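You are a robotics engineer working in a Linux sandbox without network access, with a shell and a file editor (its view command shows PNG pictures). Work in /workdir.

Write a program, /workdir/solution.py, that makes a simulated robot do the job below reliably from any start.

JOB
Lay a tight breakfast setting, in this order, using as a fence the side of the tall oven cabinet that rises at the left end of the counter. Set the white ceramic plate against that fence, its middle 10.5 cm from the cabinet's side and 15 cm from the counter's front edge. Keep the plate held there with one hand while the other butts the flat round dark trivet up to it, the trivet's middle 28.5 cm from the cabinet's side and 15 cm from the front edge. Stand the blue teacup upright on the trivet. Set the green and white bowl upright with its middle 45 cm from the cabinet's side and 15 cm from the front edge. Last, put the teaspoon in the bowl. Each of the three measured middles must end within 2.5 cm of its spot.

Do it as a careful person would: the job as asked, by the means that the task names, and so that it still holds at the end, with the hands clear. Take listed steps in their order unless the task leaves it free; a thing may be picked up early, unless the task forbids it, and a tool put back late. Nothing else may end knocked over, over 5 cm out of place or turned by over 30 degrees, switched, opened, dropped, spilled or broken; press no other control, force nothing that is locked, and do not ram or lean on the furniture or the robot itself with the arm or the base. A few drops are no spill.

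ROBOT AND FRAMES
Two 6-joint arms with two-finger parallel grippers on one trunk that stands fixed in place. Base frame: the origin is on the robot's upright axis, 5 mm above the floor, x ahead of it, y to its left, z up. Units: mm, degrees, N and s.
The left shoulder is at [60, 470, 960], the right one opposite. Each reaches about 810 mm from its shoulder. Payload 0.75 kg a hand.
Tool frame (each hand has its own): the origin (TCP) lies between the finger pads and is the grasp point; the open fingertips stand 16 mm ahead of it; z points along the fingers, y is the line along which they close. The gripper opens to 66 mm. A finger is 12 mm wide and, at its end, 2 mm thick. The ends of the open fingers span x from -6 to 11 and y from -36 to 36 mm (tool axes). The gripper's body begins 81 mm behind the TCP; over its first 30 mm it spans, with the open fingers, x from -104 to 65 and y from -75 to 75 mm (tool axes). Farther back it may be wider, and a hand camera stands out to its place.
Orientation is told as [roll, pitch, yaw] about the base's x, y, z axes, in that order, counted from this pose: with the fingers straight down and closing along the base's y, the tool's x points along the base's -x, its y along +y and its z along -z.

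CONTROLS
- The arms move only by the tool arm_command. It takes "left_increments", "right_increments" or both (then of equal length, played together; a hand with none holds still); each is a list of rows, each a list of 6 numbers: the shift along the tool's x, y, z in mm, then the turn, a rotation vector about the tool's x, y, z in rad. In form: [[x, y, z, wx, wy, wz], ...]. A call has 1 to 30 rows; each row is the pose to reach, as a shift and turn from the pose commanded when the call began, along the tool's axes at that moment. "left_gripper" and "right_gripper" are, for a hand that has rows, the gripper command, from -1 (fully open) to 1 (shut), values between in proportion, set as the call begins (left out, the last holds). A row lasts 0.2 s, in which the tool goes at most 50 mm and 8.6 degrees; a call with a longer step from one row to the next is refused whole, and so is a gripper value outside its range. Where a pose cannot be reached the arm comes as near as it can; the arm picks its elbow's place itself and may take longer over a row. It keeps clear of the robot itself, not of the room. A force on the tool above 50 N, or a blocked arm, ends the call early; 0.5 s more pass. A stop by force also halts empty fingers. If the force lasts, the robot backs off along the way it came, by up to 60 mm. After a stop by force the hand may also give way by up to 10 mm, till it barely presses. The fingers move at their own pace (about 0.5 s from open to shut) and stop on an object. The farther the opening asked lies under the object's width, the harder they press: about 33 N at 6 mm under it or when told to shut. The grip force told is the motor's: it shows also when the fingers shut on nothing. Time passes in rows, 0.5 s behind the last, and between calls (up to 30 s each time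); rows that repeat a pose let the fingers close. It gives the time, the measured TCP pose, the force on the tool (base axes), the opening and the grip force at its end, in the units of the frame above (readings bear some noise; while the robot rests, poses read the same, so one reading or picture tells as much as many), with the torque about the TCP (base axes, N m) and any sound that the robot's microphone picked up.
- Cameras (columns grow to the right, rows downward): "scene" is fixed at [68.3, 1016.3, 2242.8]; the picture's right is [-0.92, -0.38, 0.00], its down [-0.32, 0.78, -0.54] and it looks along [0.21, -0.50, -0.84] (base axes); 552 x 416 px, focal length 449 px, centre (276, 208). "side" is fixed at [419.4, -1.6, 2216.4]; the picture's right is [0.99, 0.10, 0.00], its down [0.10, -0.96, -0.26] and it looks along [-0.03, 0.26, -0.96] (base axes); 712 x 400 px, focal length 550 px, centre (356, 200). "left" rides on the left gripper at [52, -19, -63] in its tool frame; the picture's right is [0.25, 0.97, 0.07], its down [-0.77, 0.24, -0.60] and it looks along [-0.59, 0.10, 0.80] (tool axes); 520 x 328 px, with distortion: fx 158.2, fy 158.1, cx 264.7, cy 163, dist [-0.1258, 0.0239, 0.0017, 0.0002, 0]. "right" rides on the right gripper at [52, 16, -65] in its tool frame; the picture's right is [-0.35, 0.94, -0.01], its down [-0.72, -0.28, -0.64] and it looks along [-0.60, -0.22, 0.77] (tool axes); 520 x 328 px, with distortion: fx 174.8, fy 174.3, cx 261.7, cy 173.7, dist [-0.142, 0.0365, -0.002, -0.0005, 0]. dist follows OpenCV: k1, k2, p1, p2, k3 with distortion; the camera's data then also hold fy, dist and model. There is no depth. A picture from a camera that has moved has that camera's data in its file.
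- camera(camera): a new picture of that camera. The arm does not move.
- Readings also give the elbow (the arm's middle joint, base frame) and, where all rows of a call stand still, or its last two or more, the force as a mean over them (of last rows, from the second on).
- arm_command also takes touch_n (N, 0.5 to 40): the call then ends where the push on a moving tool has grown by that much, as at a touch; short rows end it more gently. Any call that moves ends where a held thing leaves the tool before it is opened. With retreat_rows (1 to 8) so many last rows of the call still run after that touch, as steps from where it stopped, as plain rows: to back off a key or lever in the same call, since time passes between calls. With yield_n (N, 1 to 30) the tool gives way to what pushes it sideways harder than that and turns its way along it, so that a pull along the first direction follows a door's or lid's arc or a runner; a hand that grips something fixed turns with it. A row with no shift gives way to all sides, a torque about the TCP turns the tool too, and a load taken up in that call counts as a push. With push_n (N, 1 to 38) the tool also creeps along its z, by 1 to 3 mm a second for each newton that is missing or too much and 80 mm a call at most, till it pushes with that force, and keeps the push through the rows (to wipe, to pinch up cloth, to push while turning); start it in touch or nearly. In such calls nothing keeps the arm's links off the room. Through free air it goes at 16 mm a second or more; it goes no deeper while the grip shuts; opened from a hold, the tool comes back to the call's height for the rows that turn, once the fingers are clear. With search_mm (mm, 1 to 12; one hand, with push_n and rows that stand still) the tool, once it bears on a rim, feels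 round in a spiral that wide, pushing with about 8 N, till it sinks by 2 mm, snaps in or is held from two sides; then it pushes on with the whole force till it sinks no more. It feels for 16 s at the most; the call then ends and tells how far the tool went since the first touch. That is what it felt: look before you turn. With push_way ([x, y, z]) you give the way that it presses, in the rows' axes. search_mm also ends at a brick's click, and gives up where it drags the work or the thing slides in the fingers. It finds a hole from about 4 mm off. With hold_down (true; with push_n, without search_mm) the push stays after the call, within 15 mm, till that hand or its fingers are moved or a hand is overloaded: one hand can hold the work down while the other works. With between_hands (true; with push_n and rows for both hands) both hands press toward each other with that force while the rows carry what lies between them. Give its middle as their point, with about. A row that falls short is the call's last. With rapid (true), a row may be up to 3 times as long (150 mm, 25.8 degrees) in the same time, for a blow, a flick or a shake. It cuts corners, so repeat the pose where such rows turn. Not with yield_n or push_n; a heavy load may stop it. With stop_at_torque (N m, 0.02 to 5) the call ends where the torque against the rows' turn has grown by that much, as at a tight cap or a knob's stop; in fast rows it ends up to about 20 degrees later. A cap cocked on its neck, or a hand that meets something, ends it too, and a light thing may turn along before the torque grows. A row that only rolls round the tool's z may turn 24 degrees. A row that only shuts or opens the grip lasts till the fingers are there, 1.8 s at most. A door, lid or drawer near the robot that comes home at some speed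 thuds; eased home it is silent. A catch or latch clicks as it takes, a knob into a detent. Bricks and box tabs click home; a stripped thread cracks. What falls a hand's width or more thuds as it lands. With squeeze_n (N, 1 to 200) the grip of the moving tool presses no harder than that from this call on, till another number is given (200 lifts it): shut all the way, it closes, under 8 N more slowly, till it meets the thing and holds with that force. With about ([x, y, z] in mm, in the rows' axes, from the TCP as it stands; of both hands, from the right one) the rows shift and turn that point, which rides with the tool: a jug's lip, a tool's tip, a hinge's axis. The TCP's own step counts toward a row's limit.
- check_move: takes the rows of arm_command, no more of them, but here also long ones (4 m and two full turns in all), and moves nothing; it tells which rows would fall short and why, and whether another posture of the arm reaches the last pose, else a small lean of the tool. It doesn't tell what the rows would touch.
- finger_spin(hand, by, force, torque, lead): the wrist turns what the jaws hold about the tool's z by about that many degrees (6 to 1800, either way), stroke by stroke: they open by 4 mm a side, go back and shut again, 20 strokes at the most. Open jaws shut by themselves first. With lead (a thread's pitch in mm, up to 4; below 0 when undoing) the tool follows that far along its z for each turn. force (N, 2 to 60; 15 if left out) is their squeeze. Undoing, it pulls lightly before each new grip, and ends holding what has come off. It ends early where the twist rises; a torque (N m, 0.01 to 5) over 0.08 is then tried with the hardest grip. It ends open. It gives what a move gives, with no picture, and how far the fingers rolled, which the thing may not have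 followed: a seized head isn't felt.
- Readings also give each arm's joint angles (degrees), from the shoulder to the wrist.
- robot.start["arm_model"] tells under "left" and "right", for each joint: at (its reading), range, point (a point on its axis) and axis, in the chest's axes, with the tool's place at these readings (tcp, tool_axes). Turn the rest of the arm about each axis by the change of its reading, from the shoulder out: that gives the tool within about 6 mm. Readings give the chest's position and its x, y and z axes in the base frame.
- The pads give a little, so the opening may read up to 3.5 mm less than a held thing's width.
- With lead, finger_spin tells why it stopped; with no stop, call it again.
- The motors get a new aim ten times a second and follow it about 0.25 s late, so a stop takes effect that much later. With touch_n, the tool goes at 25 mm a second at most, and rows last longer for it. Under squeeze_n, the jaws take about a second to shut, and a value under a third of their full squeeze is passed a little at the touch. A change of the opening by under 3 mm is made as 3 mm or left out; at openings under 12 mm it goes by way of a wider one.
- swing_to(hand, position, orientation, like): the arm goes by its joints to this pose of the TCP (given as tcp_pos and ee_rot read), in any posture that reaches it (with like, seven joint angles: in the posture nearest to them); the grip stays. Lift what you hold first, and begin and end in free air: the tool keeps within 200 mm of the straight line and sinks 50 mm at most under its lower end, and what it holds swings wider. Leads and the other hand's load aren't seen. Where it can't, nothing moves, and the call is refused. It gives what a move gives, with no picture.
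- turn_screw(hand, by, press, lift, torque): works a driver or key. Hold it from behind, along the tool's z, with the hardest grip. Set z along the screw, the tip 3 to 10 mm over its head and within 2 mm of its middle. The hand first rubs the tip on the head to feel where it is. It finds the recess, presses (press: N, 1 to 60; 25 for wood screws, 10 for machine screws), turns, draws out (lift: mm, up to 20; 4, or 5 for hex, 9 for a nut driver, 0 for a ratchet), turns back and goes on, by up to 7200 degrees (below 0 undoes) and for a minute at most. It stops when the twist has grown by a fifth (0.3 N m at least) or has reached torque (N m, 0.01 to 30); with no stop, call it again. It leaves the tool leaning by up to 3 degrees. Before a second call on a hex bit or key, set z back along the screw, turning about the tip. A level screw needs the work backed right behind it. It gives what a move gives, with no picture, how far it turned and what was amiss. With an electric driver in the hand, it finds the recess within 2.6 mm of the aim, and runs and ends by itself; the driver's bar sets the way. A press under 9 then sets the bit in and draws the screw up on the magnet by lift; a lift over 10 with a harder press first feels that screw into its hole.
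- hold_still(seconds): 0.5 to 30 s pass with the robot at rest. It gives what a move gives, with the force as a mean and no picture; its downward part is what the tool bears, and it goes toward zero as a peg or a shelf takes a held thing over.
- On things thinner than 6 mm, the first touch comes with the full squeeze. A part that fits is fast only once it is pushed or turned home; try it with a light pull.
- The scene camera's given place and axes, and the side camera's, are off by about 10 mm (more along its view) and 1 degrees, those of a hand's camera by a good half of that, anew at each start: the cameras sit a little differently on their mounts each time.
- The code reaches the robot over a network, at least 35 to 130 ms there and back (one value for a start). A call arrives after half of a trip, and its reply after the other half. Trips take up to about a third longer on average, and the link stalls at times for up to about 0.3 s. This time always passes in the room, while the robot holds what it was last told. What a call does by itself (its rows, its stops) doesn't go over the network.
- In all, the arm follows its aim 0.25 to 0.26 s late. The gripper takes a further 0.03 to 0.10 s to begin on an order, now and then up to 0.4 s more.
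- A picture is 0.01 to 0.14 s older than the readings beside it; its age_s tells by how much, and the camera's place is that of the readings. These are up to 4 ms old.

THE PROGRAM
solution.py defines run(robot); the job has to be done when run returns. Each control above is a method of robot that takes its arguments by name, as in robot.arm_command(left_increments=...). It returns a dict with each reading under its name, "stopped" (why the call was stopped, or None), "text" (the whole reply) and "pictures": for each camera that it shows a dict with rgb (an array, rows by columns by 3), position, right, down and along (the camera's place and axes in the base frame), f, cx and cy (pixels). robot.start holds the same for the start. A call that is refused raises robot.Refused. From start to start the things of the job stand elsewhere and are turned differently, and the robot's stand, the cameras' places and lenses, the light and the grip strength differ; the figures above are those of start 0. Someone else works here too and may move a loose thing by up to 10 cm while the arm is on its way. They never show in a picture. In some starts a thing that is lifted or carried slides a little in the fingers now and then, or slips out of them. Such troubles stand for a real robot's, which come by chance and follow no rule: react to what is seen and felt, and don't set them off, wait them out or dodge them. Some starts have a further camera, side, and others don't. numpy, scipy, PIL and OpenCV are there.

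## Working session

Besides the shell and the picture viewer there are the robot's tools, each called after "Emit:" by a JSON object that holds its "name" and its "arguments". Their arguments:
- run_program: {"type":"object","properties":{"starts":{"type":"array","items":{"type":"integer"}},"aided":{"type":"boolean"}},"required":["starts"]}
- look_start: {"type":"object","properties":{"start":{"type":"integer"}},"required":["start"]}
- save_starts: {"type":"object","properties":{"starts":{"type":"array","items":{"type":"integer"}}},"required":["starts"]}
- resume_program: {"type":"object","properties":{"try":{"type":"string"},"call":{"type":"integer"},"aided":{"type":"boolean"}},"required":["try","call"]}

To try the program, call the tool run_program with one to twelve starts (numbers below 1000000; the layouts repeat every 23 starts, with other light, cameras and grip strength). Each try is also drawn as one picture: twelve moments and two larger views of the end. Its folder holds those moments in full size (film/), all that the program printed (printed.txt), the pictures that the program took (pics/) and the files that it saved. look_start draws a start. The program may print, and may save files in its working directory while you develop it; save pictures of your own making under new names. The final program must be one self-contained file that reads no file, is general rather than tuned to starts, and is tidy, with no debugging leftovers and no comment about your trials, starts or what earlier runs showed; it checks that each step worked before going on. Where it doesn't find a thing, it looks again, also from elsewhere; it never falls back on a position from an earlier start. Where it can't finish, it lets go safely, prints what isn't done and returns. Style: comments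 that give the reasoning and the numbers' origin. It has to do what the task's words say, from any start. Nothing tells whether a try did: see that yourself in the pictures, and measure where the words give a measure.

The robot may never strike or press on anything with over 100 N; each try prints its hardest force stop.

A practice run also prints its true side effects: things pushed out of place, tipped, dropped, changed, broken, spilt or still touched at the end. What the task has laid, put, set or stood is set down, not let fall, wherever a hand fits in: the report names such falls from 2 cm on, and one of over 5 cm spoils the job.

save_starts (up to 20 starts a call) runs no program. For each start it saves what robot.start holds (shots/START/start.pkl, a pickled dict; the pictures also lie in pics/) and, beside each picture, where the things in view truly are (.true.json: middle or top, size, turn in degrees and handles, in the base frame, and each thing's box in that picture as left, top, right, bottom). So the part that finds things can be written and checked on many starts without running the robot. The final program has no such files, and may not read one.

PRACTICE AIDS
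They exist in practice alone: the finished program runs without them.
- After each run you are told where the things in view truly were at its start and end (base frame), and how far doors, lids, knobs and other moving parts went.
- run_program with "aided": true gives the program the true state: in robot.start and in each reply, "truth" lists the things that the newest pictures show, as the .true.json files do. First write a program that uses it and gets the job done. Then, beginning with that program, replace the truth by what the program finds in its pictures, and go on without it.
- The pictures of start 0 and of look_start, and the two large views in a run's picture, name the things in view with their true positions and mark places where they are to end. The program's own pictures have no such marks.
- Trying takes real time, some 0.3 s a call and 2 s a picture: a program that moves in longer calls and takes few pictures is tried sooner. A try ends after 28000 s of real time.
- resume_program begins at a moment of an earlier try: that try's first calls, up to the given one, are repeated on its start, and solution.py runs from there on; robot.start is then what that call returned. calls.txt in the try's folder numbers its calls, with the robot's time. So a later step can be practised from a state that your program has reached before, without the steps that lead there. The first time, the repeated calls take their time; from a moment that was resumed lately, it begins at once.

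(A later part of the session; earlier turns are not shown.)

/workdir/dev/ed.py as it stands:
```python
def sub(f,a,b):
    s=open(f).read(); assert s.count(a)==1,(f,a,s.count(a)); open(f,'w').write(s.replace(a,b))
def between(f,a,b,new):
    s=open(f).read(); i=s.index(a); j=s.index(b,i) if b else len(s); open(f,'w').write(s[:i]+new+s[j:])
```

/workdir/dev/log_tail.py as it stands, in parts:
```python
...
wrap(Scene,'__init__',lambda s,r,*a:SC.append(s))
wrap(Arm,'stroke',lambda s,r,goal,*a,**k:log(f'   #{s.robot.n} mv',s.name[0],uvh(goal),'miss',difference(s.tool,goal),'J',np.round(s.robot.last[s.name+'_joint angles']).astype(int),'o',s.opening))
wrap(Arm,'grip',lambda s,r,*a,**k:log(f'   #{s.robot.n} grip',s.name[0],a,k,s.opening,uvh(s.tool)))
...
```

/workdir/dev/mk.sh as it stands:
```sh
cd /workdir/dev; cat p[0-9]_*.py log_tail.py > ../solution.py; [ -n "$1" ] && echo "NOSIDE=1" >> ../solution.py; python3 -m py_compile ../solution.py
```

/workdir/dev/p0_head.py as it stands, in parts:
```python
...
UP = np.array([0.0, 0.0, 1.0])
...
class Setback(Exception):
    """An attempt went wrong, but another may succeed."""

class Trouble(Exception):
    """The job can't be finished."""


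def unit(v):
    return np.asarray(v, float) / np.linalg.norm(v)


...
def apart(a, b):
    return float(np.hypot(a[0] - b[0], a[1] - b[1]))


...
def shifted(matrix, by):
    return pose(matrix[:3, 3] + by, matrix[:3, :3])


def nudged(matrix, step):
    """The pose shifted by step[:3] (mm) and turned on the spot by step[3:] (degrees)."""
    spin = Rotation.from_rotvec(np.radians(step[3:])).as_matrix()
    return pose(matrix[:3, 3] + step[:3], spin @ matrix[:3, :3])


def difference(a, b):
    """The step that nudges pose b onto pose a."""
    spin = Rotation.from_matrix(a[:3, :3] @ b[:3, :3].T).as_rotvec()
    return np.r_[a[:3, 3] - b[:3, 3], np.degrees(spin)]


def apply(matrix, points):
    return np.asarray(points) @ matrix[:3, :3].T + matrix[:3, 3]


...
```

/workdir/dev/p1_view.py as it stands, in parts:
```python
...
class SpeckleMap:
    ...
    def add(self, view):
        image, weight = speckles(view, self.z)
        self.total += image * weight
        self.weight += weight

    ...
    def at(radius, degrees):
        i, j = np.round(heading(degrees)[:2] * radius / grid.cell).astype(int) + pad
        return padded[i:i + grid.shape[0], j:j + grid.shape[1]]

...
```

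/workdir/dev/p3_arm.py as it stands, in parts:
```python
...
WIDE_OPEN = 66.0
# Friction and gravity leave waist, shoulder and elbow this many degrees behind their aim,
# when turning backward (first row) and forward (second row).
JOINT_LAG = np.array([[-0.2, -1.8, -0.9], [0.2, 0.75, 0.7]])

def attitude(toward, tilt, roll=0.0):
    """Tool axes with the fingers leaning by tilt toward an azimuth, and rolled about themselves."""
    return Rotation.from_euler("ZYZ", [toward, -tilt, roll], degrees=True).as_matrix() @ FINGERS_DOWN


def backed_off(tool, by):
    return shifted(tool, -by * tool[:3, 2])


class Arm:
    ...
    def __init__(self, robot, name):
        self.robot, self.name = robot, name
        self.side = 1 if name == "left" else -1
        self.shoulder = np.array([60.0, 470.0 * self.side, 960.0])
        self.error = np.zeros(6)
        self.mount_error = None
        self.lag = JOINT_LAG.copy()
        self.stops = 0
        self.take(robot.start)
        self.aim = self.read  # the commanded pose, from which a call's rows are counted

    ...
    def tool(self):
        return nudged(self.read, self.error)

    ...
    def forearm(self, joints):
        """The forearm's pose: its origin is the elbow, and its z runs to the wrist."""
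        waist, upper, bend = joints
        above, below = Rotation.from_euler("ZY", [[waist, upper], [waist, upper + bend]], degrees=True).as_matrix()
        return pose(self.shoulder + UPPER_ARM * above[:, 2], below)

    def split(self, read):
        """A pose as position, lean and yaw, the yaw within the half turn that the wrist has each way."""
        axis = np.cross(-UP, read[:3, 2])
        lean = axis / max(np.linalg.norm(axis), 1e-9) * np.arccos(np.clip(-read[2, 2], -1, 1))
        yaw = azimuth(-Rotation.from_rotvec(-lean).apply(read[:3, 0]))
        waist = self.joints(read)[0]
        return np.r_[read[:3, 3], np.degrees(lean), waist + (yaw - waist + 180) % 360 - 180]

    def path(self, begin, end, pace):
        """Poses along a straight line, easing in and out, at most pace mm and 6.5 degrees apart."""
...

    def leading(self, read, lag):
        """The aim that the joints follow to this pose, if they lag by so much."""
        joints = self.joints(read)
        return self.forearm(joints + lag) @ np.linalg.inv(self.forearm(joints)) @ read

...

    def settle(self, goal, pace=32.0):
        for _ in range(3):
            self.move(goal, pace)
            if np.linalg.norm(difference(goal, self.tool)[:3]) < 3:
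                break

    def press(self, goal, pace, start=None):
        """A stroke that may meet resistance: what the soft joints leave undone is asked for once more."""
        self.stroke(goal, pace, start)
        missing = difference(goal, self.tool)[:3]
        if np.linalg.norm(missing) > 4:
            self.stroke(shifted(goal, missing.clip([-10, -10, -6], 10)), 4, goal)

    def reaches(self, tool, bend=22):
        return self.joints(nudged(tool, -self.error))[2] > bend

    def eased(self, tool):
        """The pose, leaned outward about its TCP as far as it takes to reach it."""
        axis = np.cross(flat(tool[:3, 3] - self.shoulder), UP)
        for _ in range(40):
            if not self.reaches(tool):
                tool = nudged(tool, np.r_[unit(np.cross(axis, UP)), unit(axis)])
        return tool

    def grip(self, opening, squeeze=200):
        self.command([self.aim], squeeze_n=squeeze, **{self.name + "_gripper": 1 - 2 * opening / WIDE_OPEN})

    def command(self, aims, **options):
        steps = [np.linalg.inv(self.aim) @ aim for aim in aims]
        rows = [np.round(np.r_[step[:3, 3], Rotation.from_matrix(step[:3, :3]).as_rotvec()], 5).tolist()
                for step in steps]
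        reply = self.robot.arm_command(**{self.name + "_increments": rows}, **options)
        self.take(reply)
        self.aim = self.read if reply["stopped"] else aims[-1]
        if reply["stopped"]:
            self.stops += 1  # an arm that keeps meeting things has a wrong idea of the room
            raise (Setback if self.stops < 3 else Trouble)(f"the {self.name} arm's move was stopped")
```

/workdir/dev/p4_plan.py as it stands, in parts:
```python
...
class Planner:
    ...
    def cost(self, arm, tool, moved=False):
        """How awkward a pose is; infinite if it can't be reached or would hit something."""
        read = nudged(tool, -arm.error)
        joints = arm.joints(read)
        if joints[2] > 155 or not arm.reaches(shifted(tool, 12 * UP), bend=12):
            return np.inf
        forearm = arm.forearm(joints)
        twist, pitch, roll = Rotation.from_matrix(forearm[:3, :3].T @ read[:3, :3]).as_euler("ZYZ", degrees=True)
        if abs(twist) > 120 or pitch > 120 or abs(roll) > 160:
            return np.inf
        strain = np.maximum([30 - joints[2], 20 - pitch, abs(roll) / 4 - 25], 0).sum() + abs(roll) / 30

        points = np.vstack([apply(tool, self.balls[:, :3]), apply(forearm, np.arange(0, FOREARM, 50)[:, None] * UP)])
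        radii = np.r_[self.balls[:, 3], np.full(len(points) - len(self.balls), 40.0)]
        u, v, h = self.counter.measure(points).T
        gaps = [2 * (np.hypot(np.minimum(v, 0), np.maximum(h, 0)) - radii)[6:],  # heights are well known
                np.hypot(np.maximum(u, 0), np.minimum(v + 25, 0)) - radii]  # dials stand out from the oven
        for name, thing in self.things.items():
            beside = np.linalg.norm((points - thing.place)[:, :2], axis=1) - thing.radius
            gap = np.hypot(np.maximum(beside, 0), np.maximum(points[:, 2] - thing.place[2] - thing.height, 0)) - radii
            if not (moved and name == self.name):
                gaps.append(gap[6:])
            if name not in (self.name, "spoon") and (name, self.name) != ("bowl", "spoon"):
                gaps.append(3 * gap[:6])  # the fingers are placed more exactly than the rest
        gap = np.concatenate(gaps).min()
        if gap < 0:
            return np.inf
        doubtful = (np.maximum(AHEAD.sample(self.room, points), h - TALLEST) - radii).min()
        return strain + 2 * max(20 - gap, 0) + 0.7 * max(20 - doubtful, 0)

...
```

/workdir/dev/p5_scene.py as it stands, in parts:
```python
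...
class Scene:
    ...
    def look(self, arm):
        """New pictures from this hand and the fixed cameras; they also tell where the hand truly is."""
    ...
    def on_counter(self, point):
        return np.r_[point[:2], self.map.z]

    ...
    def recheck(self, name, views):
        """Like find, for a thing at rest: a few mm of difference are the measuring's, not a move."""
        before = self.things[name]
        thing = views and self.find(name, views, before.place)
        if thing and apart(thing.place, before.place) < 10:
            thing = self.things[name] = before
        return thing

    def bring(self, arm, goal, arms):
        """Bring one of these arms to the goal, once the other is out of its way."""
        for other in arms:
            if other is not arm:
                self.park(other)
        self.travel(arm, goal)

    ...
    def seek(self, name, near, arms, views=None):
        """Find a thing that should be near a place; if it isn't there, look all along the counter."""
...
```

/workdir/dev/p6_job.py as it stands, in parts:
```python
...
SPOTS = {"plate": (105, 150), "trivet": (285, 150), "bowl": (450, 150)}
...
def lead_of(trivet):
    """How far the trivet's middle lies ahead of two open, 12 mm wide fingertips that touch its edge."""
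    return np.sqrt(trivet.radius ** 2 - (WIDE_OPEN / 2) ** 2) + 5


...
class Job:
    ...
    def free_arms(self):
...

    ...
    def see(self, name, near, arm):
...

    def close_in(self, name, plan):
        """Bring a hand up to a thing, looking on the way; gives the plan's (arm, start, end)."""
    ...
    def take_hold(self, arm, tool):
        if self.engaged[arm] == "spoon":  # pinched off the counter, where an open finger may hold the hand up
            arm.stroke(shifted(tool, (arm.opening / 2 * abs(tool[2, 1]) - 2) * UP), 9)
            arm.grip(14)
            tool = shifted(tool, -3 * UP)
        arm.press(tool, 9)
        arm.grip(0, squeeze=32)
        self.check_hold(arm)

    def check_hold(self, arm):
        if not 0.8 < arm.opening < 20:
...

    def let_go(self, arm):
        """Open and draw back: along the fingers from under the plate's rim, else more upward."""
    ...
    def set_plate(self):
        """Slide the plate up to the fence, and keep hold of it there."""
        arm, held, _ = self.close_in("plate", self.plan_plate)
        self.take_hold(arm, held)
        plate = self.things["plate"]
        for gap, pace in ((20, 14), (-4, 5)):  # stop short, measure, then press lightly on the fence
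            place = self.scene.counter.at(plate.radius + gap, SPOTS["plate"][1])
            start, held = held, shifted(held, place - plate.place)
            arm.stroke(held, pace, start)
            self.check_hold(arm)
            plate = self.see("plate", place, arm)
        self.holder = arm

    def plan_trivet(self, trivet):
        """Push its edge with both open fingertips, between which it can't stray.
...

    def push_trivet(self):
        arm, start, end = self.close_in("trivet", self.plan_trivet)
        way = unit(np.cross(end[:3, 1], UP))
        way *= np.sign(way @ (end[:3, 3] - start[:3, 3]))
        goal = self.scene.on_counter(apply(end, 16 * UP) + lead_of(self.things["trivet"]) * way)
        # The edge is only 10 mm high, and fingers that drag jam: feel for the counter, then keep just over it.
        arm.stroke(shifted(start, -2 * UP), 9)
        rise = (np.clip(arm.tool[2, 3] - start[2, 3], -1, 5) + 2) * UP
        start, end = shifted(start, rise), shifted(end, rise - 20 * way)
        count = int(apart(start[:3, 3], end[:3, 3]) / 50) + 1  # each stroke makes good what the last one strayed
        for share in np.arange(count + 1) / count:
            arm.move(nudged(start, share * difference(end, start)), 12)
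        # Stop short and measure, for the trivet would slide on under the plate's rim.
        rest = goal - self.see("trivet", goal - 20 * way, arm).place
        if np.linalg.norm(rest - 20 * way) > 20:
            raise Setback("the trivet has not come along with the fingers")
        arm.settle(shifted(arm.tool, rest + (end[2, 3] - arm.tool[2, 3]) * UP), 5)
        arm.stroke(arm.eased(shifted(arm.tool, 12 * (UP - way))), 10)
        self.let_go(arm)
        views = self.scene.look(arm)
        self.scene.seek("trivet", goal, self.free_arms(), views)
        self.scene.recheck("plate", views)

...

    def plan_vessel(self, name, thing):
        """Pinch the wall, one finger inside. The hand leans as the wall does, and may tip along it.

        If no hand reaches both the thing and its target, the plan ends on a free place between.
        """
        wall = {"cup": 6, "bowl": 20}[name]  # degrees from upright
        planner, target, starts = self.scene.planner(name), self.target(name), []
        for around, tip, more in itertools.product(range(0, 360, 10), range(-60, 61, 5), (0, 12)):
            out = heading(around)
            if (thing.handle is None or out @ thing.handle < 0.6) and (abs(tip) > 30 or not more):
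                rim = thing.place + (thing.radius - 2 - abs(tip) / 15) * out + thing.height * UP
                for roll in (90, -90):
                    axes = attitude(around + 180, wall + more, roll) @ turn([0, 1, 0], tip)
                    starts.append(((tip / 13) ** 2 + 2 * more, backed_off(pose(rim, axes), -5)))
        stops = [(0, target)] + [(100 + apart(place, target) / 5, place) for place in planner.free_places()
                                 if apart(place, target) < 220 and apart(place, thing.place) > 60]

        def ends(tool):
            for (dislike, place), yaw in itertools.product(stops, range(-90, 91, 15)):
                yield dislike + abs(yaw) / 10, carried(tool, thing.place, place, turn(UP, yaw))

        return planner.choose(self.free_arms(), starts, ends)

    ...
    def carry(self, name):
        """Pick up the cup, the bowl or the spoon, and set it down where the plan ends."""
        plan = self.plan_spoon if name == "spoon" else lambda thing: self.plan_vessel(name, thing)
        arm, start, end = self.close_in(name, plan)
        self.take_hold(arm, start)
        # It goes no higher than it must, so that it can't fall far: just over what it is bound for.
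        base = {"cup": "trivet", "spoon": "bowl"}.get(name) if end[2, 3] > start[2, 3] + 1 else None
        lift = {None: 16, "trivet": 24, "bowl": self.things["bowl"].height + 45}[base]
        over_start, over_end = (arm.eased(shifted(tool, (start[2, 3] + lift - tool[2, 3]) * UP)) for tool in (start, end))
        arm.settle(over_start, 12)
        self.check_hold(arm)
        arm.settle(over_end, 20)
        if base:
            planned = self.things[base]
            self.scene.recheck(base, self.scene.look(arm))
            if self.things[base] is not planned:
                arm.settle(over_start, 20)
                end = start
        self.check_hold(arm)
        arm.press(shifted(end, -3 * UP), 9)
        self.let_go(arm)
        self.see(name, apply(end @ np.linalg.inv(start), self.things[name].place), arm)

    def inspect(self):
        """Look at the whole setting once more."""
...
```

```bash
cd /workdir/dev && mkdir -p bak16 && cp p[0-9]_*.py log_tail.py bak16/ && cat > e1.py <<'EOF'
from ed import *
f='p3_arm.py'
between(f,'# Friction and gravity leave','\n\ndef attitude','''# With less bend in the elbow than this (degrees), the joints' friction reads as a large force.
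EASY_BEND = 38
''')
sub(f,"self.lag = JOINT_LAG.copy()","self.sag = np.zeros(3)  # what waist, shoulder and elbow are found to lag beyond the usual")
between(f,'    def leading(','    def settle(','''    def swung(self, read, by):
        """Where the tool gets from this pose if waist, shoulder and elbow turn by so much."""
        joints = self.joints(read)
        return self.forearm(joints + by) @ np.linalg.inv(self.forearm(joints)) @ read

    def lag(self, joints):
        """Degrees that these joints stay behind their aim: one part always, one against their motion.

        Both grow with the arm's weight on the shoulder; the figures are fitted to moves in free air.
        """
        load = 0.5 * np.sin(np.radians(joints[1])) + 0.35 * np.sin(np.radians(joints[1] + joints[2]))
        return self.sag + [0, 0.55 - 2.3 * load, 0], np.array([0.15, 0.52 + load, 0.4])

    def leading(self, read, drag):
        """The aim that the arm follows to this pose; drag is each joint's friction, from -1 to 1."""
        sag, friction = self.lag(self.joints(read))
        return self.swung(read, sag + drag * friction)

    def stroke(self, goal, pace, start=None):
        """Move straight to the goal, aiming ahead by the joints' lag; gives their drag at the end.

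        A hand that presses on something gives its last goal as start, so that the push stays on.
        """
        begin = self.read if start is None else nudged(start, -self.error)
        joints = self.joints(begin)
        sag, friction = self.lag(joints)
        drag = np.clip((self.joints(self.aim) - joints - sag) / friction, -1, 1)
        excess, aims = difference(self.aim, self.leading(begin, drag)), []
        for share, step in self.path(begin, nudged(goal, -self.error), pace):
            before, joints = joints, self.joints(step)
            drag = np.clip(drag + np.clip(8 * (joints - before), -0.9, 0.9) / friction, -1, 1)
            aims.append(nudged(self.leading(step, drag), (1 - share) * excess))
        for first in range(0, len(aims), 30):
            self.command(aims[first:first + 30])
        return drag

    def move(self, goal, pace=32.0):
        """A stroke through free air, which shows how far each joint really sags."""
        try:
            drag = self.stroke(goal, pace)
        except Stopped:
            if self.reaches(self.tool, EASY_BEND + 8):
                raise
            self.fold(EASY_BEND + 8)
            drag = self.stroke(goal, pace)
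        miss = self.joints(nudged(goal, -self.error)) - self.joints(self.read)
        if np.abs(miss).max() > 4:  # no load does that: the robot has set its aim anew
            self.aim = self.leading(self.read, drag)
        else:
            self.sag = self.sag + 0.6 * miss

    def fold(self, bend=EASY_BEND):
        """Draw a nearly straight arm in, shoulder and elbow by turns, keeping over its present height.

        If both pull at once there, their friction adds up to what the robot takes for a 50 N push.
        """
        level = self.tool[2, 3] + 28  # a step of the elbow lowers the hand by 20 mm
        for _ in range(36):
            if not self.reaches(self.tool, bend - 2):
                step = [0, -1, -0.3] if self.tool[2, 3] < level else [0, 0.3, 2]
                self.move(nudged(self.swung(self.read, step), self.error), 16)

''')
sub(f,"def reaches(self, tool, bend=22):","def reaches(self, tool, bend=EASY_BEND):")
between(f,'''        if reply["stopped"]:
''',None,'''        if reply["stopped"]:
            problem = f"the {self.name} arm was {reply['stopped'].split(';')[0]}"
            if "force" not in problem and "block" not in problem:
                raise Setback(problem)
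            self.stops += 1  # an arm that keeps meeting things has a wrong idea of the room
            raise (Stopped if self.stops < 4 else Trouble)(problem)


''')
sub('p0_head.py','''class Trouble(''','''class Stopped(Setback):
    """An arm was stopped for the force that it felt."""


class Trouble(''')
sub('p4_plan.py',"np.maximum([30 - joints[2], 20 - pitch","np.maximum([1.5 * (36 - joints[2]), 20 - pitch")
f='p6_job.py'
between(f,'''        for gap, pace in ((20, 14)''','''        self.holder = arm
''','''        # Stop short and measure, then press lightly on the fence.
        short, pressed = (self.scene.counter.at(plate.radius + gap, SPOTS["plate"][1]) for gap in (20, -4))
        held = shifted(held, short - plate.place)
        arm.settle(held, 14)
        self.check_hold(arm)
        arm.stroke(shifted(arm.tool, pressed - self.see("plate", short, arm).place), 5)
        self.check_hold(arm)
        self.see("plate", pressed, arm)
''')
EOF
python3 e1.py; sed -n '/def set_plate/,/def plan_trivet/p' p6_job.py; grep -h -A9 "grip l (0" ../runs/016_*/log.txt | cut -c1-150 | head -70
```

```text
    def set_plate(self):
        """Slide the plate up to the fence, and keep hold of it there."""
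        arm, held, _ = self.close_in("plate", self.plan_plate)
        self.take_hold(arm, held)
        plate = self.things["plate"]
        # Stop short and measure, then press lightly on the fence.
        short, pressed = (self.scene.counter.at(plate.radius + gap, SPOTS["plate"][1]) for gap in (20, -4))
        held = shifted(held, short - plate.place)
        arm.settle(held, 14)
        self.check_hold(arm)
        arm.stroke(shifted(arm.tool, pressed - self.see("plate", short, arm).place), 5)
        self.check_hold(arm)
        self.see("plate", pressed, arm)
        self.holder = arm

    def plan_trivet(self, trivet):
   #67 grip l (0,) {'squeeze': 32} 3.8 [231. 104.  25.]
   #68 mv l [119.  47.  22.] miss [ 0.  -0.7  4.  -0.4 -0.4 -0.1] J [ 48 -10   0 139 -68  36  10] o 3.8
  locate left 0 [-0.6  6.5 -4.7 -0.7  1.9  1.5]
  find plate OK 0.54 r97.0 [122. 144.   0.]  TRUE [123. 146.] z[ 0. 22.] tilt 1 yaw -89.0
   #72 mv l [90. 54. 22.] miss [ 1.1 -1.8  4.5 -0.5 -0.4 -0.2] J [ 42 -13   0 142 -69  32   7] o 3.8
  locate left 0 [-0.6  6.5 -4.7 -0.7  1.9  1.5]
  find plate OK 0.47 r97.0 [ 95. 151.   0.]  TRUE [ 96. 152.] z[-1. 23.] tilt 1 yaw -89.0
  plan 15 right (array([554.,  54.,  16.]), array([-4.,  3.,  0., 59.])) (array([350., 130.,  17.]), array([34., -8.,  0., 77.]))
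  plan 15 right (array([554.,  54.,  16.]), array([-4.,  3.,  0., 59.])) (array([350., 130.,  17.]), array([34., -8.,  0., 77.]))
   #76 mv r [547.  58. 165.] miss [ 0.3  1.3 -1.   0.2  0.1 -0.3] J [ 47  30   0  43  -1 112 -13] o 65.9
--
   #124 grip l (0,) {'squeeze': 32} 5.1 [294. 351.  59.]
   #125 mv l [295. 350.  83.] miss [-1.4 -1.6 -8.6  0.1  1.1 -0. ] J [ 36  50   0  38 -32  51  49] o 4.8
   #126 mv l [295. 350.  83.] miss [ -1.7  -1.4 -10.4   0.2   1.3  -0.4] J [ 36  50   0  38 -32  51  49] o 4.8
   #127 mv l [295. 350.  83.] miss [-0.8 -0.6 -6.9  0.1  1.   0.1] J [ 36  50   0  38 -32  51  49] o 4.8
   #128 mv l [236. 155.  83.] miss [-1.4 -0.1  4.7 -0.7 -0.1 -0.4] J [ 47   9   0 105 -57  38  87] o 4.8
   #129 mv l [236. 155.  83.] miss [-2.2 -0.5 -2.2 -0.3  0.5 -0.2] J [ 47  10   0 105 -58  39  87] o 4.8
   #130 mv l [236. 155.  83.] miss [-2.3 -0.6 -3.5 -0.   0.7 -0.4] J [ 47  10   0 105 -57  39  87] o 4.8
  locate left 30 [-0.8  7.2 -5.8 -0.9  1.8  0.4]
  find trivet OK 0.49 r72.0 [266. 148.   0.]  TRUE [272. 150.] z[-1. 11.] tilt 0 yaw -66.0 HELD TRUE [278. 153.] z[17. 82.] tilt 1 yaw -129.0
   #134 mv l [236. 155.  65.] miss [-0.2  0.1  5.2 -0.7  0.   0.4] J [ 47  10   0 106 -61  37  92] o 4.8
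--
   #56 grip l (0,) {'squeeze': 32} 4.2 [300.  52.  24.]
   #57 mv l [119.  47.  22.] miss [ 2.3 -2.9 10.4 -0.7 -1.2 -0.6] J [ 61   9   0 111 -55  44   3] o 3.2
  locate left 0 [ 3.8  4.9 -2.7  2.  -1.4 -1.7]
  find plate OK 0.86 r99.0 [124. 148.   0.]  TRUE [125. 147.] z[-3. 31.] tilt 4 yaw -97.0
   #62 mv l [90. 50. 22.] miss [ 2.7 -3.3 13.1 -0.7 -1.4 -0.6] J [ 57   5   0 116 -56  41   2] o 3.0
  locate left 0 [ 3.8  4.9 -2.7  2.  -1.4 -1.7]
  find plate OK 0.83 r97.0 [ 96. 152.   0.]  TRUE [ 95. 150.] z[-4. 33.] tilt 5 yaw -97.0
  plan 4 right (array([585.,  50.,  16.]), array([ 0., -0.,  0., 67.])) (array([341., 128.,  16.]), array([ 0., -0.,  0., 67.]))
  plan 4 right (array([585.,  50.,  16.]), array([ 0., -0.,  0., 67.])) (array([341., 128.,  16.]), array([ 0., -0.,  0., 67.]))
   #67 mv r [585.  50. 165.] miss [-1.3 -0.7  0.5 -0.2  0.2 -0.3] J [ 28  -9   0  96   0  92 -40] o 66.0
--
   #63 grip l (0,) {'squeeze': 32} 4.9 [327.  66.  30.]
   #64 mv l [148.  49.  22.] miss [ 4.3 -1.1 15.6 -0.5 -1.6 -0.6] J [ 61  14   0 110 -56  63  19] o 3.5
  locate left 0 [-1.9 -2.5  0.7 -3.5  0.4  1.5]
  find plate OK 0.55 r103.0 [108. 157.   0.]  TRUE [111. 149.] z[-3. 30.] tilt 4 yaw -84.0
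   #68 mv l [139.  42.  22.] miss [ 5.7  0.3 15.9 -0.5 -1.6 -0.3] J [ 62  12   0 112 -56  62  20] o 3.5
  locate left 0 [-1.9 -2.5  0.7 -3.5  0.4  1.5]
  find plate OK 0.57 r103.0 [ 96. 153.   0.]  TRUE [100. 142.] z[-2. 29.] tilt 3 yaw -84.0
  plan 15 right (array([564.,  55.,  16.]), array([-4.,  2.,  0., 64.])) (array([348., 132.,  17.]), array([20., -3.,  0., 82.]))
  plan 15 right (array([564.,  55.,  16.]), array([-4.,  2.,  0., 64.])) (array([348., 132.,  17.]), array([20., -3.,  0., 82.]))
   #72 mv r [557.  59. 165.] miss [ 1.  -0.8  0.3  0.1 -0.1  0. ] J [ 34  19   0  63   2 102 -30] o 65.9
--
   #53 grip l (0,) {'squeeze': 32} 4.3 [304.  51.  26.]
   #54 mv l [121.  45.  22.] miss [ 3.1 -0.5  6.8 -0.2 -0.7 -0.1] J [ 42  -1   0 130 -74  29   6] o 3.9
  locate left 0 [ 0.7 14.4 -8.  -1.4  3.2  1.4]
  find plate OK 0.77 r99.0 [118. 148.   0.]  TRUE [118. 145.] z[-2. 25.] tilt 2 yaw -94.0
   #58 mv l [98. 48. 22.] miss [ 3.4 -0.   7.5 -0.4 -0.7  0. ] J [ 37  -3   0 132 -75  25   6] o 3.8
  locate left 0 [ 0.7 14.4 -8.  -1.4  3.2  1.4]
  find plate OK 0.74 r99.0 [ 94. 150.   0.]  TRUE [ 95. 148.] z[-3. 27.] tilt 2 yaw -94.0
  plan 12 right (array([576.,  82.,  16.]), array([ 0., -0.,  0., 74.])) (array([349., 132.,  17.]), array([ 34., -10.,   0.,  74.]))
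  plan 12 right (array([576.,  82.,  16.]), array([ 0., -0.,  0., 74.])) (array([349., 132.,  17.]), array([ 34., -10.,   0.,  74.]))
   #62 mv r [576.  82. 165.] miss [ 0.4  0.6  1.9  0.7 -0.3 -0.2] J [ 40  24   0  54  -1 100 -31] o 65.9
--
   #62 grip l (0,) {'squeeze': 32} 2.1 [294.  48.  22.]
   #63 mv l [117.  49.  22.] miss [ 2.2 -0.8 10.7 -0.5 -1.3 -0.2] J [ 53  -4   0 129 -60  34   0] o 1.8
  locate left 0 [10.5 -4.6 -4.9 -0.2 -1.4  4.7]
  find plate OK 0.89 r97.0 [124. 154.   0.]  TRUE [129. 154.] z[-4. 32.] tilt 5 yaw -97.0
   #68 mv l [86. 46. 22.] miss [ 2.7  0.   9.3 -0.4 -1.5 -0.2] J [ 49  -8   0 134 -62  31  -2] o 1.8
  locate left 12 [10.5 -4.6 -4.9 -0.2 -1.4  4.7]
  find plate OK 0.87 r97.0 [ 93. 151.   0.]  TRUE [ 97. 151.] z[-4. 31.] tilt 4 yaw -97.0
  plan 7 right (array([563.,  78.,  16.]), array([ 0., -0.,  0., 71.])) (array([342., 132.,  17.]), array([ 9., -3.,  0., 71.]))
  plan 7 right (array([563.,  78.,  16.]), array([ 0., -0.,  0., 71.])) (array([342., 132.,  17.]), array([ 9., -3.,  0., 71.]))
   #73 mv r [563.  78. 165.] miss [-0.9  0.8 -0.1 -0.   0.2  0. ] J [ 36   7   0  79   2  95 -34] o 66.0
--
   #59 grip l (0,) {'squeeze': 32} 4.5 [334.  57.  24.]
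   #60 mv l [148.  49.  22.] miss [-1.9  2.6  4.1 -0.5 -0.3 -0. ] J [ 61  11   0 114 -55  60  25] o 4.5
  locate left 0 [ 1.1  8.6 -1.1  1.3  1.7 -0.3]
  find plate OK 0.98 r101.0 [113. 145.   0.]  TRUE [113. 141.] z[ 0. 22.] tilt 0 yaw -85.0
```

```bash
cd /workdir/dev && cat > e2.py <<'EOF'
from ed import *
f='p3_arm.py'
between(f,'    def press(','    def reaches(','''    def press(self, goal, pace, deeper=6):
        """A stroke that may meet resistance: what the soft joints leave undone is asked for once more."""
        self.stroke(goal, pace)
        missing = difference(goal, self.tool)[:3]
        if np.linalg.norm(missing) > 4:
            self.stroke(shifted(goal, missing.clip([-10, -10, -deeper], 10)), 4, goal)

''')
f='p6_job.py'
between(f,'    def push_trivet(','    def plan_vessel(','''    def push_trivet(self, far_errors):
        """far_errors holds, for an arm that has looked there, its readings' error at the push's end."""
        arm, start, end = self.close_in("trivet", self.plan_trivet)
        way = unit(np.cross(end[:3, 1], UP))
        way *= np.sign(way @ (end[:3, 3] - start[:3, 3]))
        goal = self.scene.on_counter(apply(end, 16 * UP) + lead_of(self.things["trivet"]) * way)
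        # The edge is only 10 mm high, and fingers that drag jam: feel for the counter, then keep just over it.
        arm.stroke(shifted(start, -2 * UP), 9)
        rise = (np.clip(arm.tool[2, 3] - start[2, 3], -1, 5) + 2) * UP
        start, end = shifted(start, rise), shifted(end, rise - 20 * way)
        count = int(apart(start[:3, 3], end[:3, 3]) / 50) + 1  # each stroke makes good what the last one strayed
        errors = np.linspace(arm.error, far_errors.get(arm, arm.error), count + 1)
        for share, error in zip(np.linspace(0, 1, count + 1), errors):
            arm.error = error
            arm.stroke(nudged(start, share * difference(end, start)), 12)
        # Stop short and measure, for the trivet would slide on under the plate's rim.
        rest = goal - self.see("trivet", goal - 20 * way, arm).place
        if np.linalg.norm(rest - 20 * way) > 20:
            raise Setback("the trivet has not come along with the fingers")
        arm.press(shifted(arm.tool, rest), 5, deeper=0)
        arm.move(shifted(arm.tool, 12 * UP - 8 * way), 10)
        self.let_go(arm)
        views = self.scene.look(arm)
        self.scene.seek("trivet", goal, self.free_arms(), views)
        self.scene.recheck("plate", views)

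    def butt_trivet(self):
        """Push the trivet with the free hand; only if that can't reach is the plate let go first."""
        trivet = self.things.get("trivet") or self.scene.seek("trivet", None, self.free_arms())
        choice, far_errors = self.plan_trivet(trivet), {}
        if self.holder and choice is None:
            self.shortfalls.add("holding the plate while the trivet was butted up to it: "
                                "only the hand that held the plate can reach there")
            self.let_go(self.holder)
            choice = self.plan_trivet(trivet)
        if choice:
            arm, _, end = choice
            self.scene.bring(arm, arm.eased(backed_off(end, 70)), self.free_arms())
            self.scene.look(arm)
            far_errors[arm] = arm.error
        self.push_trivet(far_errors)

''')
between(f,'''        self.take_hold(arm, start)
        # It goes no higher''','''        self.see(name, apply(end''','''        self.take_hold(arm, start)
        # It goes no higher than it must, so that it can't fall far: just over what it is bound for,
        # even if it hangs askew in the pinch.
        base = {"cup": "trivet", "spoon": "bowl"}.get(name) if end[2, 3] > start[2, 3] + 1 else None
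        lift = {None: 24, "trivet": 42, "bowl": self.things["bowl"].height + 45}[base]
        over_start, over_end = (arm.eased(shifted(tool, (start[2, 3] + lift - tool[2, 3]) * UP)) for tool in (start, end))
        arm.fold()
        arm.settle(over_start, 12)
        self.check_hold(arm)
        arm.settle(over_end, 20)
        if base:
            planned = self.things[base]
            self.scene.recheck(base, self.scene.look(arm))
            if self.things[base] is not planned:
                arm.settle(over_start, 20)
                end = start
        self.check_hold(arm)
        arm.press(shifted(end, -3 * UP), 9)
        self.let_go(arm)
''')
sub(f,'''        arm.grip(0, squeeze=32)
''','''        arm.grip(0, squeeze=32)
''')
sub('p3_arm.py','''    def grip(self, opening, squeeze=200):
''','''    def grip(self, opening, squeeze=200):
        if self.empty_sag is not None:
            self.sag = self.empty_sag
        self.empty_sag = None if opening else self.sag
''')
sub('p3_arm.py',"        self.stops = 0\n","        self.empty_sag = None  # while the fingers are shut: the same, before they took up their load\n        self.stops = 0\n")
sub('log_tail.py',"'o',s.opening))","'o',s.opening,'sag',s.sag))")
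EOF
python3 e2.py; sh mk.sh 1; python3 t21.py 1
```

```text
0 | l c31 40/-30>40/-97 | l c16 0/-62>0/-100 | l c2 8/20>8/-6  | l c5 20/32>20/-8  | l c22 30/71>2/7  | 2s
1 | l c10 45/-29>45/-51 | r c22 0/39>45/34 | r c79 62/-18>62/-28  | r c5 21/-2>21/-35  | r c32 50/77>18/13  | 2s
2 | l c11 45/-22>45/-38 | r c18 0/40>25/31 | r c24 45/34>45/5  | r c10 20/-12>20/3  | r c28 10/-29>33/-4  | 3s
3 | l c10 45/-26>45/-45 | r c17 0/34>25/25 | r c23 45/-17>45/-39  | r c10 21/12>21/-7  | r c73 15/23>41/8  | 3s
4 | l c10 45/-17>45/-30 | r c21 10/46>30/40 | r c26 50/20>50/-1  | r c4 20/-1>20/-29  | r c84 25/3>25/6 [700. 100.]r c7 5/5>27/-4  | 3s
5 | l c29 40/106>40/49 | l c17 0/-66>5/-102 | l c15 12/-48>12/-71  | l c5 20/31>20/-13  | l c9 5/11>27/-4  | 2s
6 | l c16 45/-17>45/-46 | r c22 0/18>50/16 | l c35 55/29>55/-29  | r c12 20/41>20/37  | r c39 15/-64>38/-18  | 3s
7 | l c11 45/-32>45/-64 | r c25 0/38>50/20 | l c24 45/22>45/25  | r c14 21/73>21/43  | r c118 35/3>35/-6 [700. 100.]r c33 5/-1>34/-59  | 5s
8 | l c12 45/-43>45/-69 | r c23 0/31>50/28 | r c159 55/13>55/-7 [420. 150.]l c23 45/17>45/3  | r c13 25/40>25/20  | r c86 25/-2>25/-5 [700. 100.]r c22 0/-4>32/-47  | 5s
9 | l c11 45/-21>45/-38 | r c24 10/42>45/39 | r c46 60/41>60/19  | r c5 21/-6>21/-35  | r c50 40/-52>26/-24  | 2s
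10 | l c11 45/-16>45/-28 | r c18 10/40>15/31 | r c30 55/-9>55/-29  | r c8 20/-11>20/-10  | r c28 10/-29>34/-16  | 2s
11 | l c10 45/-25>45/-47 | r c21 15/31>30/28 | l c30 50/25>50/35  | r c11 22/17>22/1  | r c42 15/92>26/83  | 2s
12 | l c11 45/-24>45/-38 | r c12 0/39>0/22 | r c13 31/-18>31/-41  | r c6 20/-8>20/-29  | r c10 5/-36>27/-48  | 2s
13 | l c11 45/-22>45/-39 | r c29 15/31>45/39 | r c45 60/8>60/-17  | r c12 20/-55>20/-81  | r c48 15/72>32/41  | 3s
14 | l c21 45/-17>45/-64 | l c15 0/-60>0/-88 | l c8 21/10>21/-10  | l c4 20/37>20/10  | l c100 40/-2>40/19 [660. 100.]l c21 5/15>31/-9  | 3s
15 | l c11 45/-18>45/-30 | r c21 15/44>25/38 | r c31 55/-16>55/-39  | r c4 20/2>20/-27  | r c129 35/119>46/83  | 2s
16 | l c23 45/-2>45/-69 | l c14 0/-50>0/-84 | l c3 8/9>8/3  | l c5 21/42>21/7  | l c42 15/-62>37/-18  | 2s
17 | l c28 40/-25>40/-92 | l c15 0/-61>0/-98 | l c2 8/11>8/-23  | l c4 20/29>20/-7  | l c16 25/32>7/2  | 2s
18 | l c11 45/-34>45/-58 | r c21 0/34>45/29 | r c54 60/47>60/22  | r c12 21/58>21/27  | r c99 35/-24>35/-30 [700. 100.]r c18 5/-22>31/5  | 5s
19 | l c11 45/-22>45/-40 | r c21 5/46>35/36 | r c29 55/-4>55/-32  | r c10 22/-6>22/2  | r c43 35/7>6/-0  | 2s
20 | l c10 45/-36>45/-61 | r c21 0/33>40/28 | r c51 60/8>60/-14  | r c12 25/26>25/8  | r c39 20/66>28/76  | 3s
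21 | l c10 45/-26>45/-47 | r c20 0/37>40/31 | r c36 60/16>60/13  | r c12 25/24>25/6  | r c30 40/69>14/8  | 3s
22 | l c11 45/-24>45/-41 | r c18 10/35>20/28 | r c21 40/29>40/6  | r c5 20/3>20/-29  | r c56 20/63>33/22  | 2s
```

Emit:
{"name": "run_program", "arguments": {"starts": [12,15,18,1,6,8], "aided": true}}

```text
start 12: the program ran to its end; ended at 411 s after 282 calls; force stops 0; side effects: none; picture: runs/018_start12/film.png
truly, at the start (base frame, mm): side plate middle [465.0, -51.0, 930.0], turned -96.0 degrees; back counter top [560.0, -101.0, 920.0], turned -96.0 degrees; round trivet middle [370.0, -250.0, 925.0], turned 82.0 degrees; teacup middle [636.0, -155.0, 951.0], turned 33.0 degrees; cereal bowl middle [363.0, -457.0, 952.0], turned 6.0 degrees; teaspoon middle [590.0, -317.0, 927.0], turned -18.0 degrees; microwave door middle [421.0, 744.0, 1314.0], turned to 0.0 degrees (shut 0.0, open 95.0); oven temperature dial middle [354.0, 389.0, 948.0], turned to 0.0 degrees (shut 0.0, open 280.0); tissue box middle [351.0, -642.0, 996.0], turned -89.0 degrees; lid middle [647.0, -449.0, 1038.0], turned -115.0 degrees; honey jar middle [647.0, -449.0, 981.0], turned -115.0 degrees
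truly, at the end (base frame, mm): side plate middle [486.0, 153.0, 930.0], turned -94.0 degrees; back counter top [560.0, -101.0, 920.0], turned -96.0 degrees; round trivet middle [468.0, -20.0, 925.0], turned 83.0 degrees; teacup middle [484.0, -13.0, 961.0], turned 38.0 degrees; cereal bowl middle [457.0, -201.0, 952.0], turned 9.0 degrees; teaspoon middle [431.0, -191.0, 965.0], turned -19.0 degrees; oven temperature dial middle [354.0, 389.0, 948.0], turned to 0.0 degrees (shut 0.0, open 280.0)
truly, parts that move: microwave door turns from 0 (shut) to 95 (open) degrees: 0 at the start, 0 to 0 on the way, 0 at the end; oven temperature dial turns from 0 (shut) to 280 (open) degrees: 0 at the start, 0 to 0 on the way, 0 at the end; second back drawer slides from 0 (shut) to 380 (open) mm: 0 at the start, 0 to 0 on the way, 0 at the end; first back drawer slides from 0 (shut) to 380 (open) mm: 0 at the start, 0 to 0 on the way, 0 at the end
Setback: the plate is no longer seen where it was.
Setback: the right arm was stopped in row 9 (right hand): the held thing left the tool.
Setback: the right arm was stopped in row 11 (right hand): the held thing left the tool.
The setting is laid.

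start 15: the program ran to its end; ended at 227 s after 136 calls; force stops 4, the hardest at 50 N; side effects: none; picture: runs/018_start15/film.png
truly, at the start (base frame, mm): side plate middle [488.0, 36.0, 915.0], turned -86.0 degrees; back counter top [590.0, 3.0, 905.0], turned -86.0 degrees; round trivet middle [451.0, -154.0, 910.0], turned -86.0 degrees; teacup middle [665.0, -52.0, 936.0], turned 71.0 degrees; cereal bowl middle [441.0, -348.0, 939.0], turned 81.0 degrees; teaspoon middle [681.0, -201.0, 912.0], turned 140.0 degrees; oven temperature dial middle [300.0, 448.0, 933.0], turned to 0.0 degrees (shut 0.0, open 280.0); microwave timer dial middle [301.0, 512.0, 1306.0], turned to 0.0 degrees (shut 0.0, open 300.0); microwave door middle [303.0, 810.0, 1299.0], turned to 0.0 degrees (shut 0.0, open 95.0); oven light button middle [264.0, 1054.0, 919.0], slid to -0.0 (shut 0.0, open 2.0); lid middle [688.0, -368.0, 1016.0], turned -62.0 degrees
truly, at the end (base frame, mm): side plate middle [465.0, 235.0, 915.0], turned -85.0 degrees; back counter top [590.0, 3.0, 905.0], turned -86.0 degrees; round trivet middle [484.0, 62.0, 910.0], turned -84.0 degrees; teacup middle [664.0, -44.0, 936.0], turned 81.0 degrees; cereal bowl middle [441.0, -348.0, 939.0], turned 81.0 degrees; teaspoon middle [681.0, -201.0, 912.0], turned 140.0 degrees; oven temperature dial middle [300.0, 448.0, 933.0], turned to 0.0 degrees (shut 0.0, open 280.0); microwave timer dial middle [301.0, 512.0, 1306.0], turned to 0.0 degrees (shut 0.0, open 300.0)
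truly, parts that move: oven temperature dial turns from 0 (shut) to 280 (open) degrees: 0 at the start, 0 to 0 on the way, 0 at the end; microwave timer dial turns from 0 (shut) to 300 (open) degrees: 0 at the start, 0 to 0 on the way, 0 at the end; microwave door turns from 0 (shut) to 95 (open) degrees: 0 at the start, 0 to 0 on the way, 0 at the end; oven light button slides from 0 (shut) to 2 (open) mm: -0 at the start, -0 to -0 on the way, -0 at the end; second back drawer slides from 0 (shut) to 380 (open) mm: 0 at the start, 0 to 0 on the way, 0 at the end; first back drawer slides from 0 (shut) to 380 (open) mm: 63.9 at the start, 63.9 to 63.9 on the way, 63.9 at the end
Giving up: the right arm was stopped in row 4 (right hand): the force on the tool passed its limit at 50 N (the readings are from after the stop).
Not done: putting the cup in its place; putting the bowl in its place; putting the spoon in its place.

start 18: the program ran to its end; ended at 497 s after 296 calls; force stops 0; side effects: none; picture: runs/018_start18/film.png
truly, at the start (base frame, mm): side plate middle [514.0, 91.0, 918.0], turned -94.0 degrees; back counter top [611.0, 43.0, 908.0], turned -94.0 degrees; round trivet middle [451.0, -93.0, 913.0], turned -94.0 degrees; teacup middle [623.0, -109.0, 939.0], turned -101.0 degrees; cereal bowl middle [434.0, -379.0, 944.0], turned 173.0 degrees; teaspoon middle [621.0, -246.0, 916.0], turned -178.0 degrees; oven temperature dial middle [388.0, 526.0, 936.0], turned to 0.0 degrees (shut 0.0, open 280.0); lid middle [640.0, -332.0, 1034.0], turned -61.0 degrees; honey jar middle [640.0, -332.0, 973.0], turned -61.0 degrees; tissue box middle [458.0, -547.0, 984.0], turned -94.0 degrees
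truly, at the end (base frame, mm): side plate middle [527.0, 295.0, 918.0], turned -95.0 degrees; back counter top [611.0, 43.0, 908.0], turned -94.0 degrees; round trivet middle [519.0, 123.0, 913.0], turned -92.0 degrees; teacup middle [521.0, 112.0, 949.0], turned -86.0 degrees; cereal bowl middle [511.0, -53.0, 944.0], turned -179.0 degrees; teaspoon middle [535.0, -31.0, 959.0], turned -139.0 degrees; oven temperature dial middle [388.0, 526.0, 936.0], turned to 0.0 degrees (shut 0.0, open 280.0)
truly, parts that move: oven temperature dial turns from 0 (shut) to 280 (open) degrees: 0 at the start, 0 to 0 on the way, 0 at the end; second back drawer slides from 0 (shut) to 380 (open) mm: 0 at the start, 0 to 0 on the way, 0 at the end; first back drawer slides from 0 (shut) to 380 (open) mm: 0 at the start, 0 to 0 on the way, 0 at the end; microwave timer dial turns from 0 (shut) to 300 (open) degrees: 0 at the start, 0 to 0 on the way, 0 at the end
Setback: the spoon is not between the fingers.
Setback: the right arm was stopped in row 1 (right hand): the held thing left the tool.
The setting is laid.

start 1: the program ran to its end; ended at 351 s after 230 calls; force stops 0; side effects: none; picture: runs/018_start1/film.png
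truly, at the start (base frame, mm): side plate middle [514.0, 114.0, 931.0], turned -89.0 degrees; back counter top [615.0, 76.0, 921.0], turned -89.0 degrees; round trivet middle [468.0, -75.0, 925.0], turned -89.0 degrees; teacup middle [688.0, -75.0, 952.0], turned 98.0 degrees; cereal bowl middle [461.0, -330.0, 952.0], turned 94.0 degrees; teaspoon middle [609.0, -229.0, 927.0], turned 83.0 degrees; microwave stop button middle [362.0, 629.0, 1247.0], slid to -0.0 (shut 0.0, open 2.0); microwave start button middle [363.0, 569.0, 1247.0], slid to -0.0 (shut 0.0, open 2.0); microwave timer dial middle [354.0, 599.0, 1322.0], turned to 0.0 degrees (shut 0.0, open 300.0); oven temperature dial middle [349.0, 536.0, 949.0], turned to 0.0 degrees (shut 0.0, open 280.0); microwave door middle [371.0, 896.0, 1314.0], turned to 0.0 degrees (shut 0.0, open 95.0)
truly, at the end (base frame, mm): side plate middle [514.0, 319.0, 931.0], turned -90.0 degrees; back counter top [615.0, 76.0, 921.0], turned -89.0 degrees; round trivet middle [512.0, 136.0, 925.0], turned -83.0 degrees; teacup middle [517.0, 162.0, 962.0], turned 94.0 degrees; cereal bowl middle [521.0, -21.0, 952.0], turned 101.0 degrees; teaspoon middle [533.0, -46.0, 965.0], turned 135.0 degrees; microwave start button middle [363.0, 569.0, 1247.0], slid to -0.0 (shut 0.0, open 2.0); oven temperature dial middle [349.0, 536.0, 949.0], turned to 0.0 degrees (shut 0.0, open 280.0); microwave timer dial middle [354.0, 599.0, 1322.0], turned to 0.0 degrees (shut 0.0, open 300.0); microwave stop button middle [362.0, 629.0, 1247.0], slid to -0.0 (shut 0.0, open 2.0)
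truly, parts that move: microwave stop button slides from 0 (shut) to 2 (open) mm: -0 at the start, -0 to -0 on the way, -0 at the end; microwave start button slides from 0 (shut) to 2 (open) mm: -0 at the start, -0 to -0 on the way, -0 at the end; microwave timer dial turns from 0 (shut) to 300 (open) degrees: 0 at the start, 0 to 0 on the way, 0 at the end; oven temperature dial turns from 0 (shut) to 280 (open) degrees: 0 at the start, 0 to 0 on the way, 0 at the end; microwave door turns from 0 (shut) to 95 (open) degrees: 0 at the start, 0 to 0 on the way, 0 at the end; second back drawer slides from 0 (shut) to 380 (open) mm: 62.9 at the start, 62.9 to 62.9 on the way, 62.9 at the end; first back drawer slides from 0 (shut) to 380 (open) mm: 26.8 at the start, 26.8 to 26.8 on the way, 26.8 at the end
Setback: the plate is no longer seen where it was.
The setting is laid.

start 6: the program ran to its end; ended at 388 s after 239 calls; force stops 0; side effects: none; picture: runs/018_start6/film.png
truly, at the start (base frame, mm): side plate middle [456.0, 185.0, 922.0], turned -96.0 degrees; back counter top [551.0, 135.0, 913.0], turned -96.0 degrees; round trivet middle [386.0, 4.0, 917.0], turned -96.0 degrees; teacup middle [601.0, -29.0, 943.0], turned 16.0 degrees; cereal bowl middle [331.0, -219.0, 945.0], turned -116.0 degrees; teaspoon middle [541.0, -116.0, 919.0], turned 152.0 degrees; lid middle [584.0, -270.0, 1030.0], turned -105.0 degrees; tissue box middle [339.0, -426.0, 993.0], turned -93.0 degrees; honey jar middle [584.0, -270.0, 973.0], turned -105.0 degrees
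truly, at the end (base frame, mm): side plate middle [479.0, 389.0, 922.0], turned -98.0 degrees; back counter top [551.0, 135.0, 913.0], turned -96.0 degrees; round trivet middle [461.0, 217.0, 917.0], turned -93.0 degrees; teacup middle [472.0, 199.0, 954.0], turned -7.0 degrees; cereal bowl middle [451.0, 41.0, 945.0], turned -96.0 degrees; teaspoon middle [477.0, 32.0, 957.0], turned -177.0 degrees; tissue box middle [339.0, -426.0, 993.0], turned -93.0 degrees; lid middle [584.0, -270.0, 1030.0], turned -105.0 degrees
truly, parts that move: second back drawer slides from 0 (shut) to 380 (open) mm: 0 at the start, 0 to 0 on the way, 0 at the end; first back drawer slides from 0 (shut) to 380 (open) mm: 0 at the start, 0 to 0 on the way, 0 at the end; oven temperature dial turns from 0 (shut) to 280 (open) degrees: 0 at the start, 0 to 0 on the way, 0 at the end
The setting is laid.

start 8: the program ran to its end; ended at 453 s after 309 calls; force stops 0; side effects: none; picture: runs/018_start8/film.png
truly, at the start (base frame, mm): side plate middle [550.0, 97.0, 932.0], turned -97.0 degrees; back counter top [644.0, 45.0, 922.0], turned -97.0 degrees; round trivet middle [477.0, -83.0, 927.0], turned -97.0 degrees; teacup middle [677.0, -129.0, 953.0], turned -154.0 degrees; cereal bowl middle [463.0, -307.0, 957.0], turned -102.0 degrees; teaspoon middle [641.0, -235.0, 929.0], turned -160.0 degrees; oven temperature dial middle [445.0, 538.0, 950.0], turned to 0.0 degrees (shut 0.0, open 280.0); lid middle [691.0, -347.0, 1050.0], turned -88.0 degrees; tissue box middle [489.0, -497.0, 981.0], turned -108.0 degrees
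truly, at the end (base frame, mm): side plate middle [578.0, 300.0, 932.0], turned -98.0 degrees; back counter top [644.0, 45.0, 922.0], turned -97.0 degrees; round trivet middle [557.0, 124.0, 927.0], turned -95.0 degrees; teacup middle [546.0, 110.0, 963.0], turned -146.0 degrees; cereal bowl middle [538.0, -53.0, 957.0], turned -97.0 degrees; teaspoon middle [567.0, -54.0, 971.0], turned 173.0 degrees; oven temperature dial middle [445.0, 538.0, 950.0], turned to 0.0 degrees (shut 0.0, open 280.0)
truly, parts that move: oven temperature dial turns from 0 (shut) to 280 (open) degrees: 0 at the start, 0 to 0 on the way, 0 at the end; second back drawer slides from 0 (shut) to 380 (open) mm: 0 at the start, 0 to 0 on the way, 0 at the end; first back drawer slides from 0 (shut) to 380 (open) mm: 0 at the start, 0 to 0 on the way, 0 at the end
The setting is laid.
```

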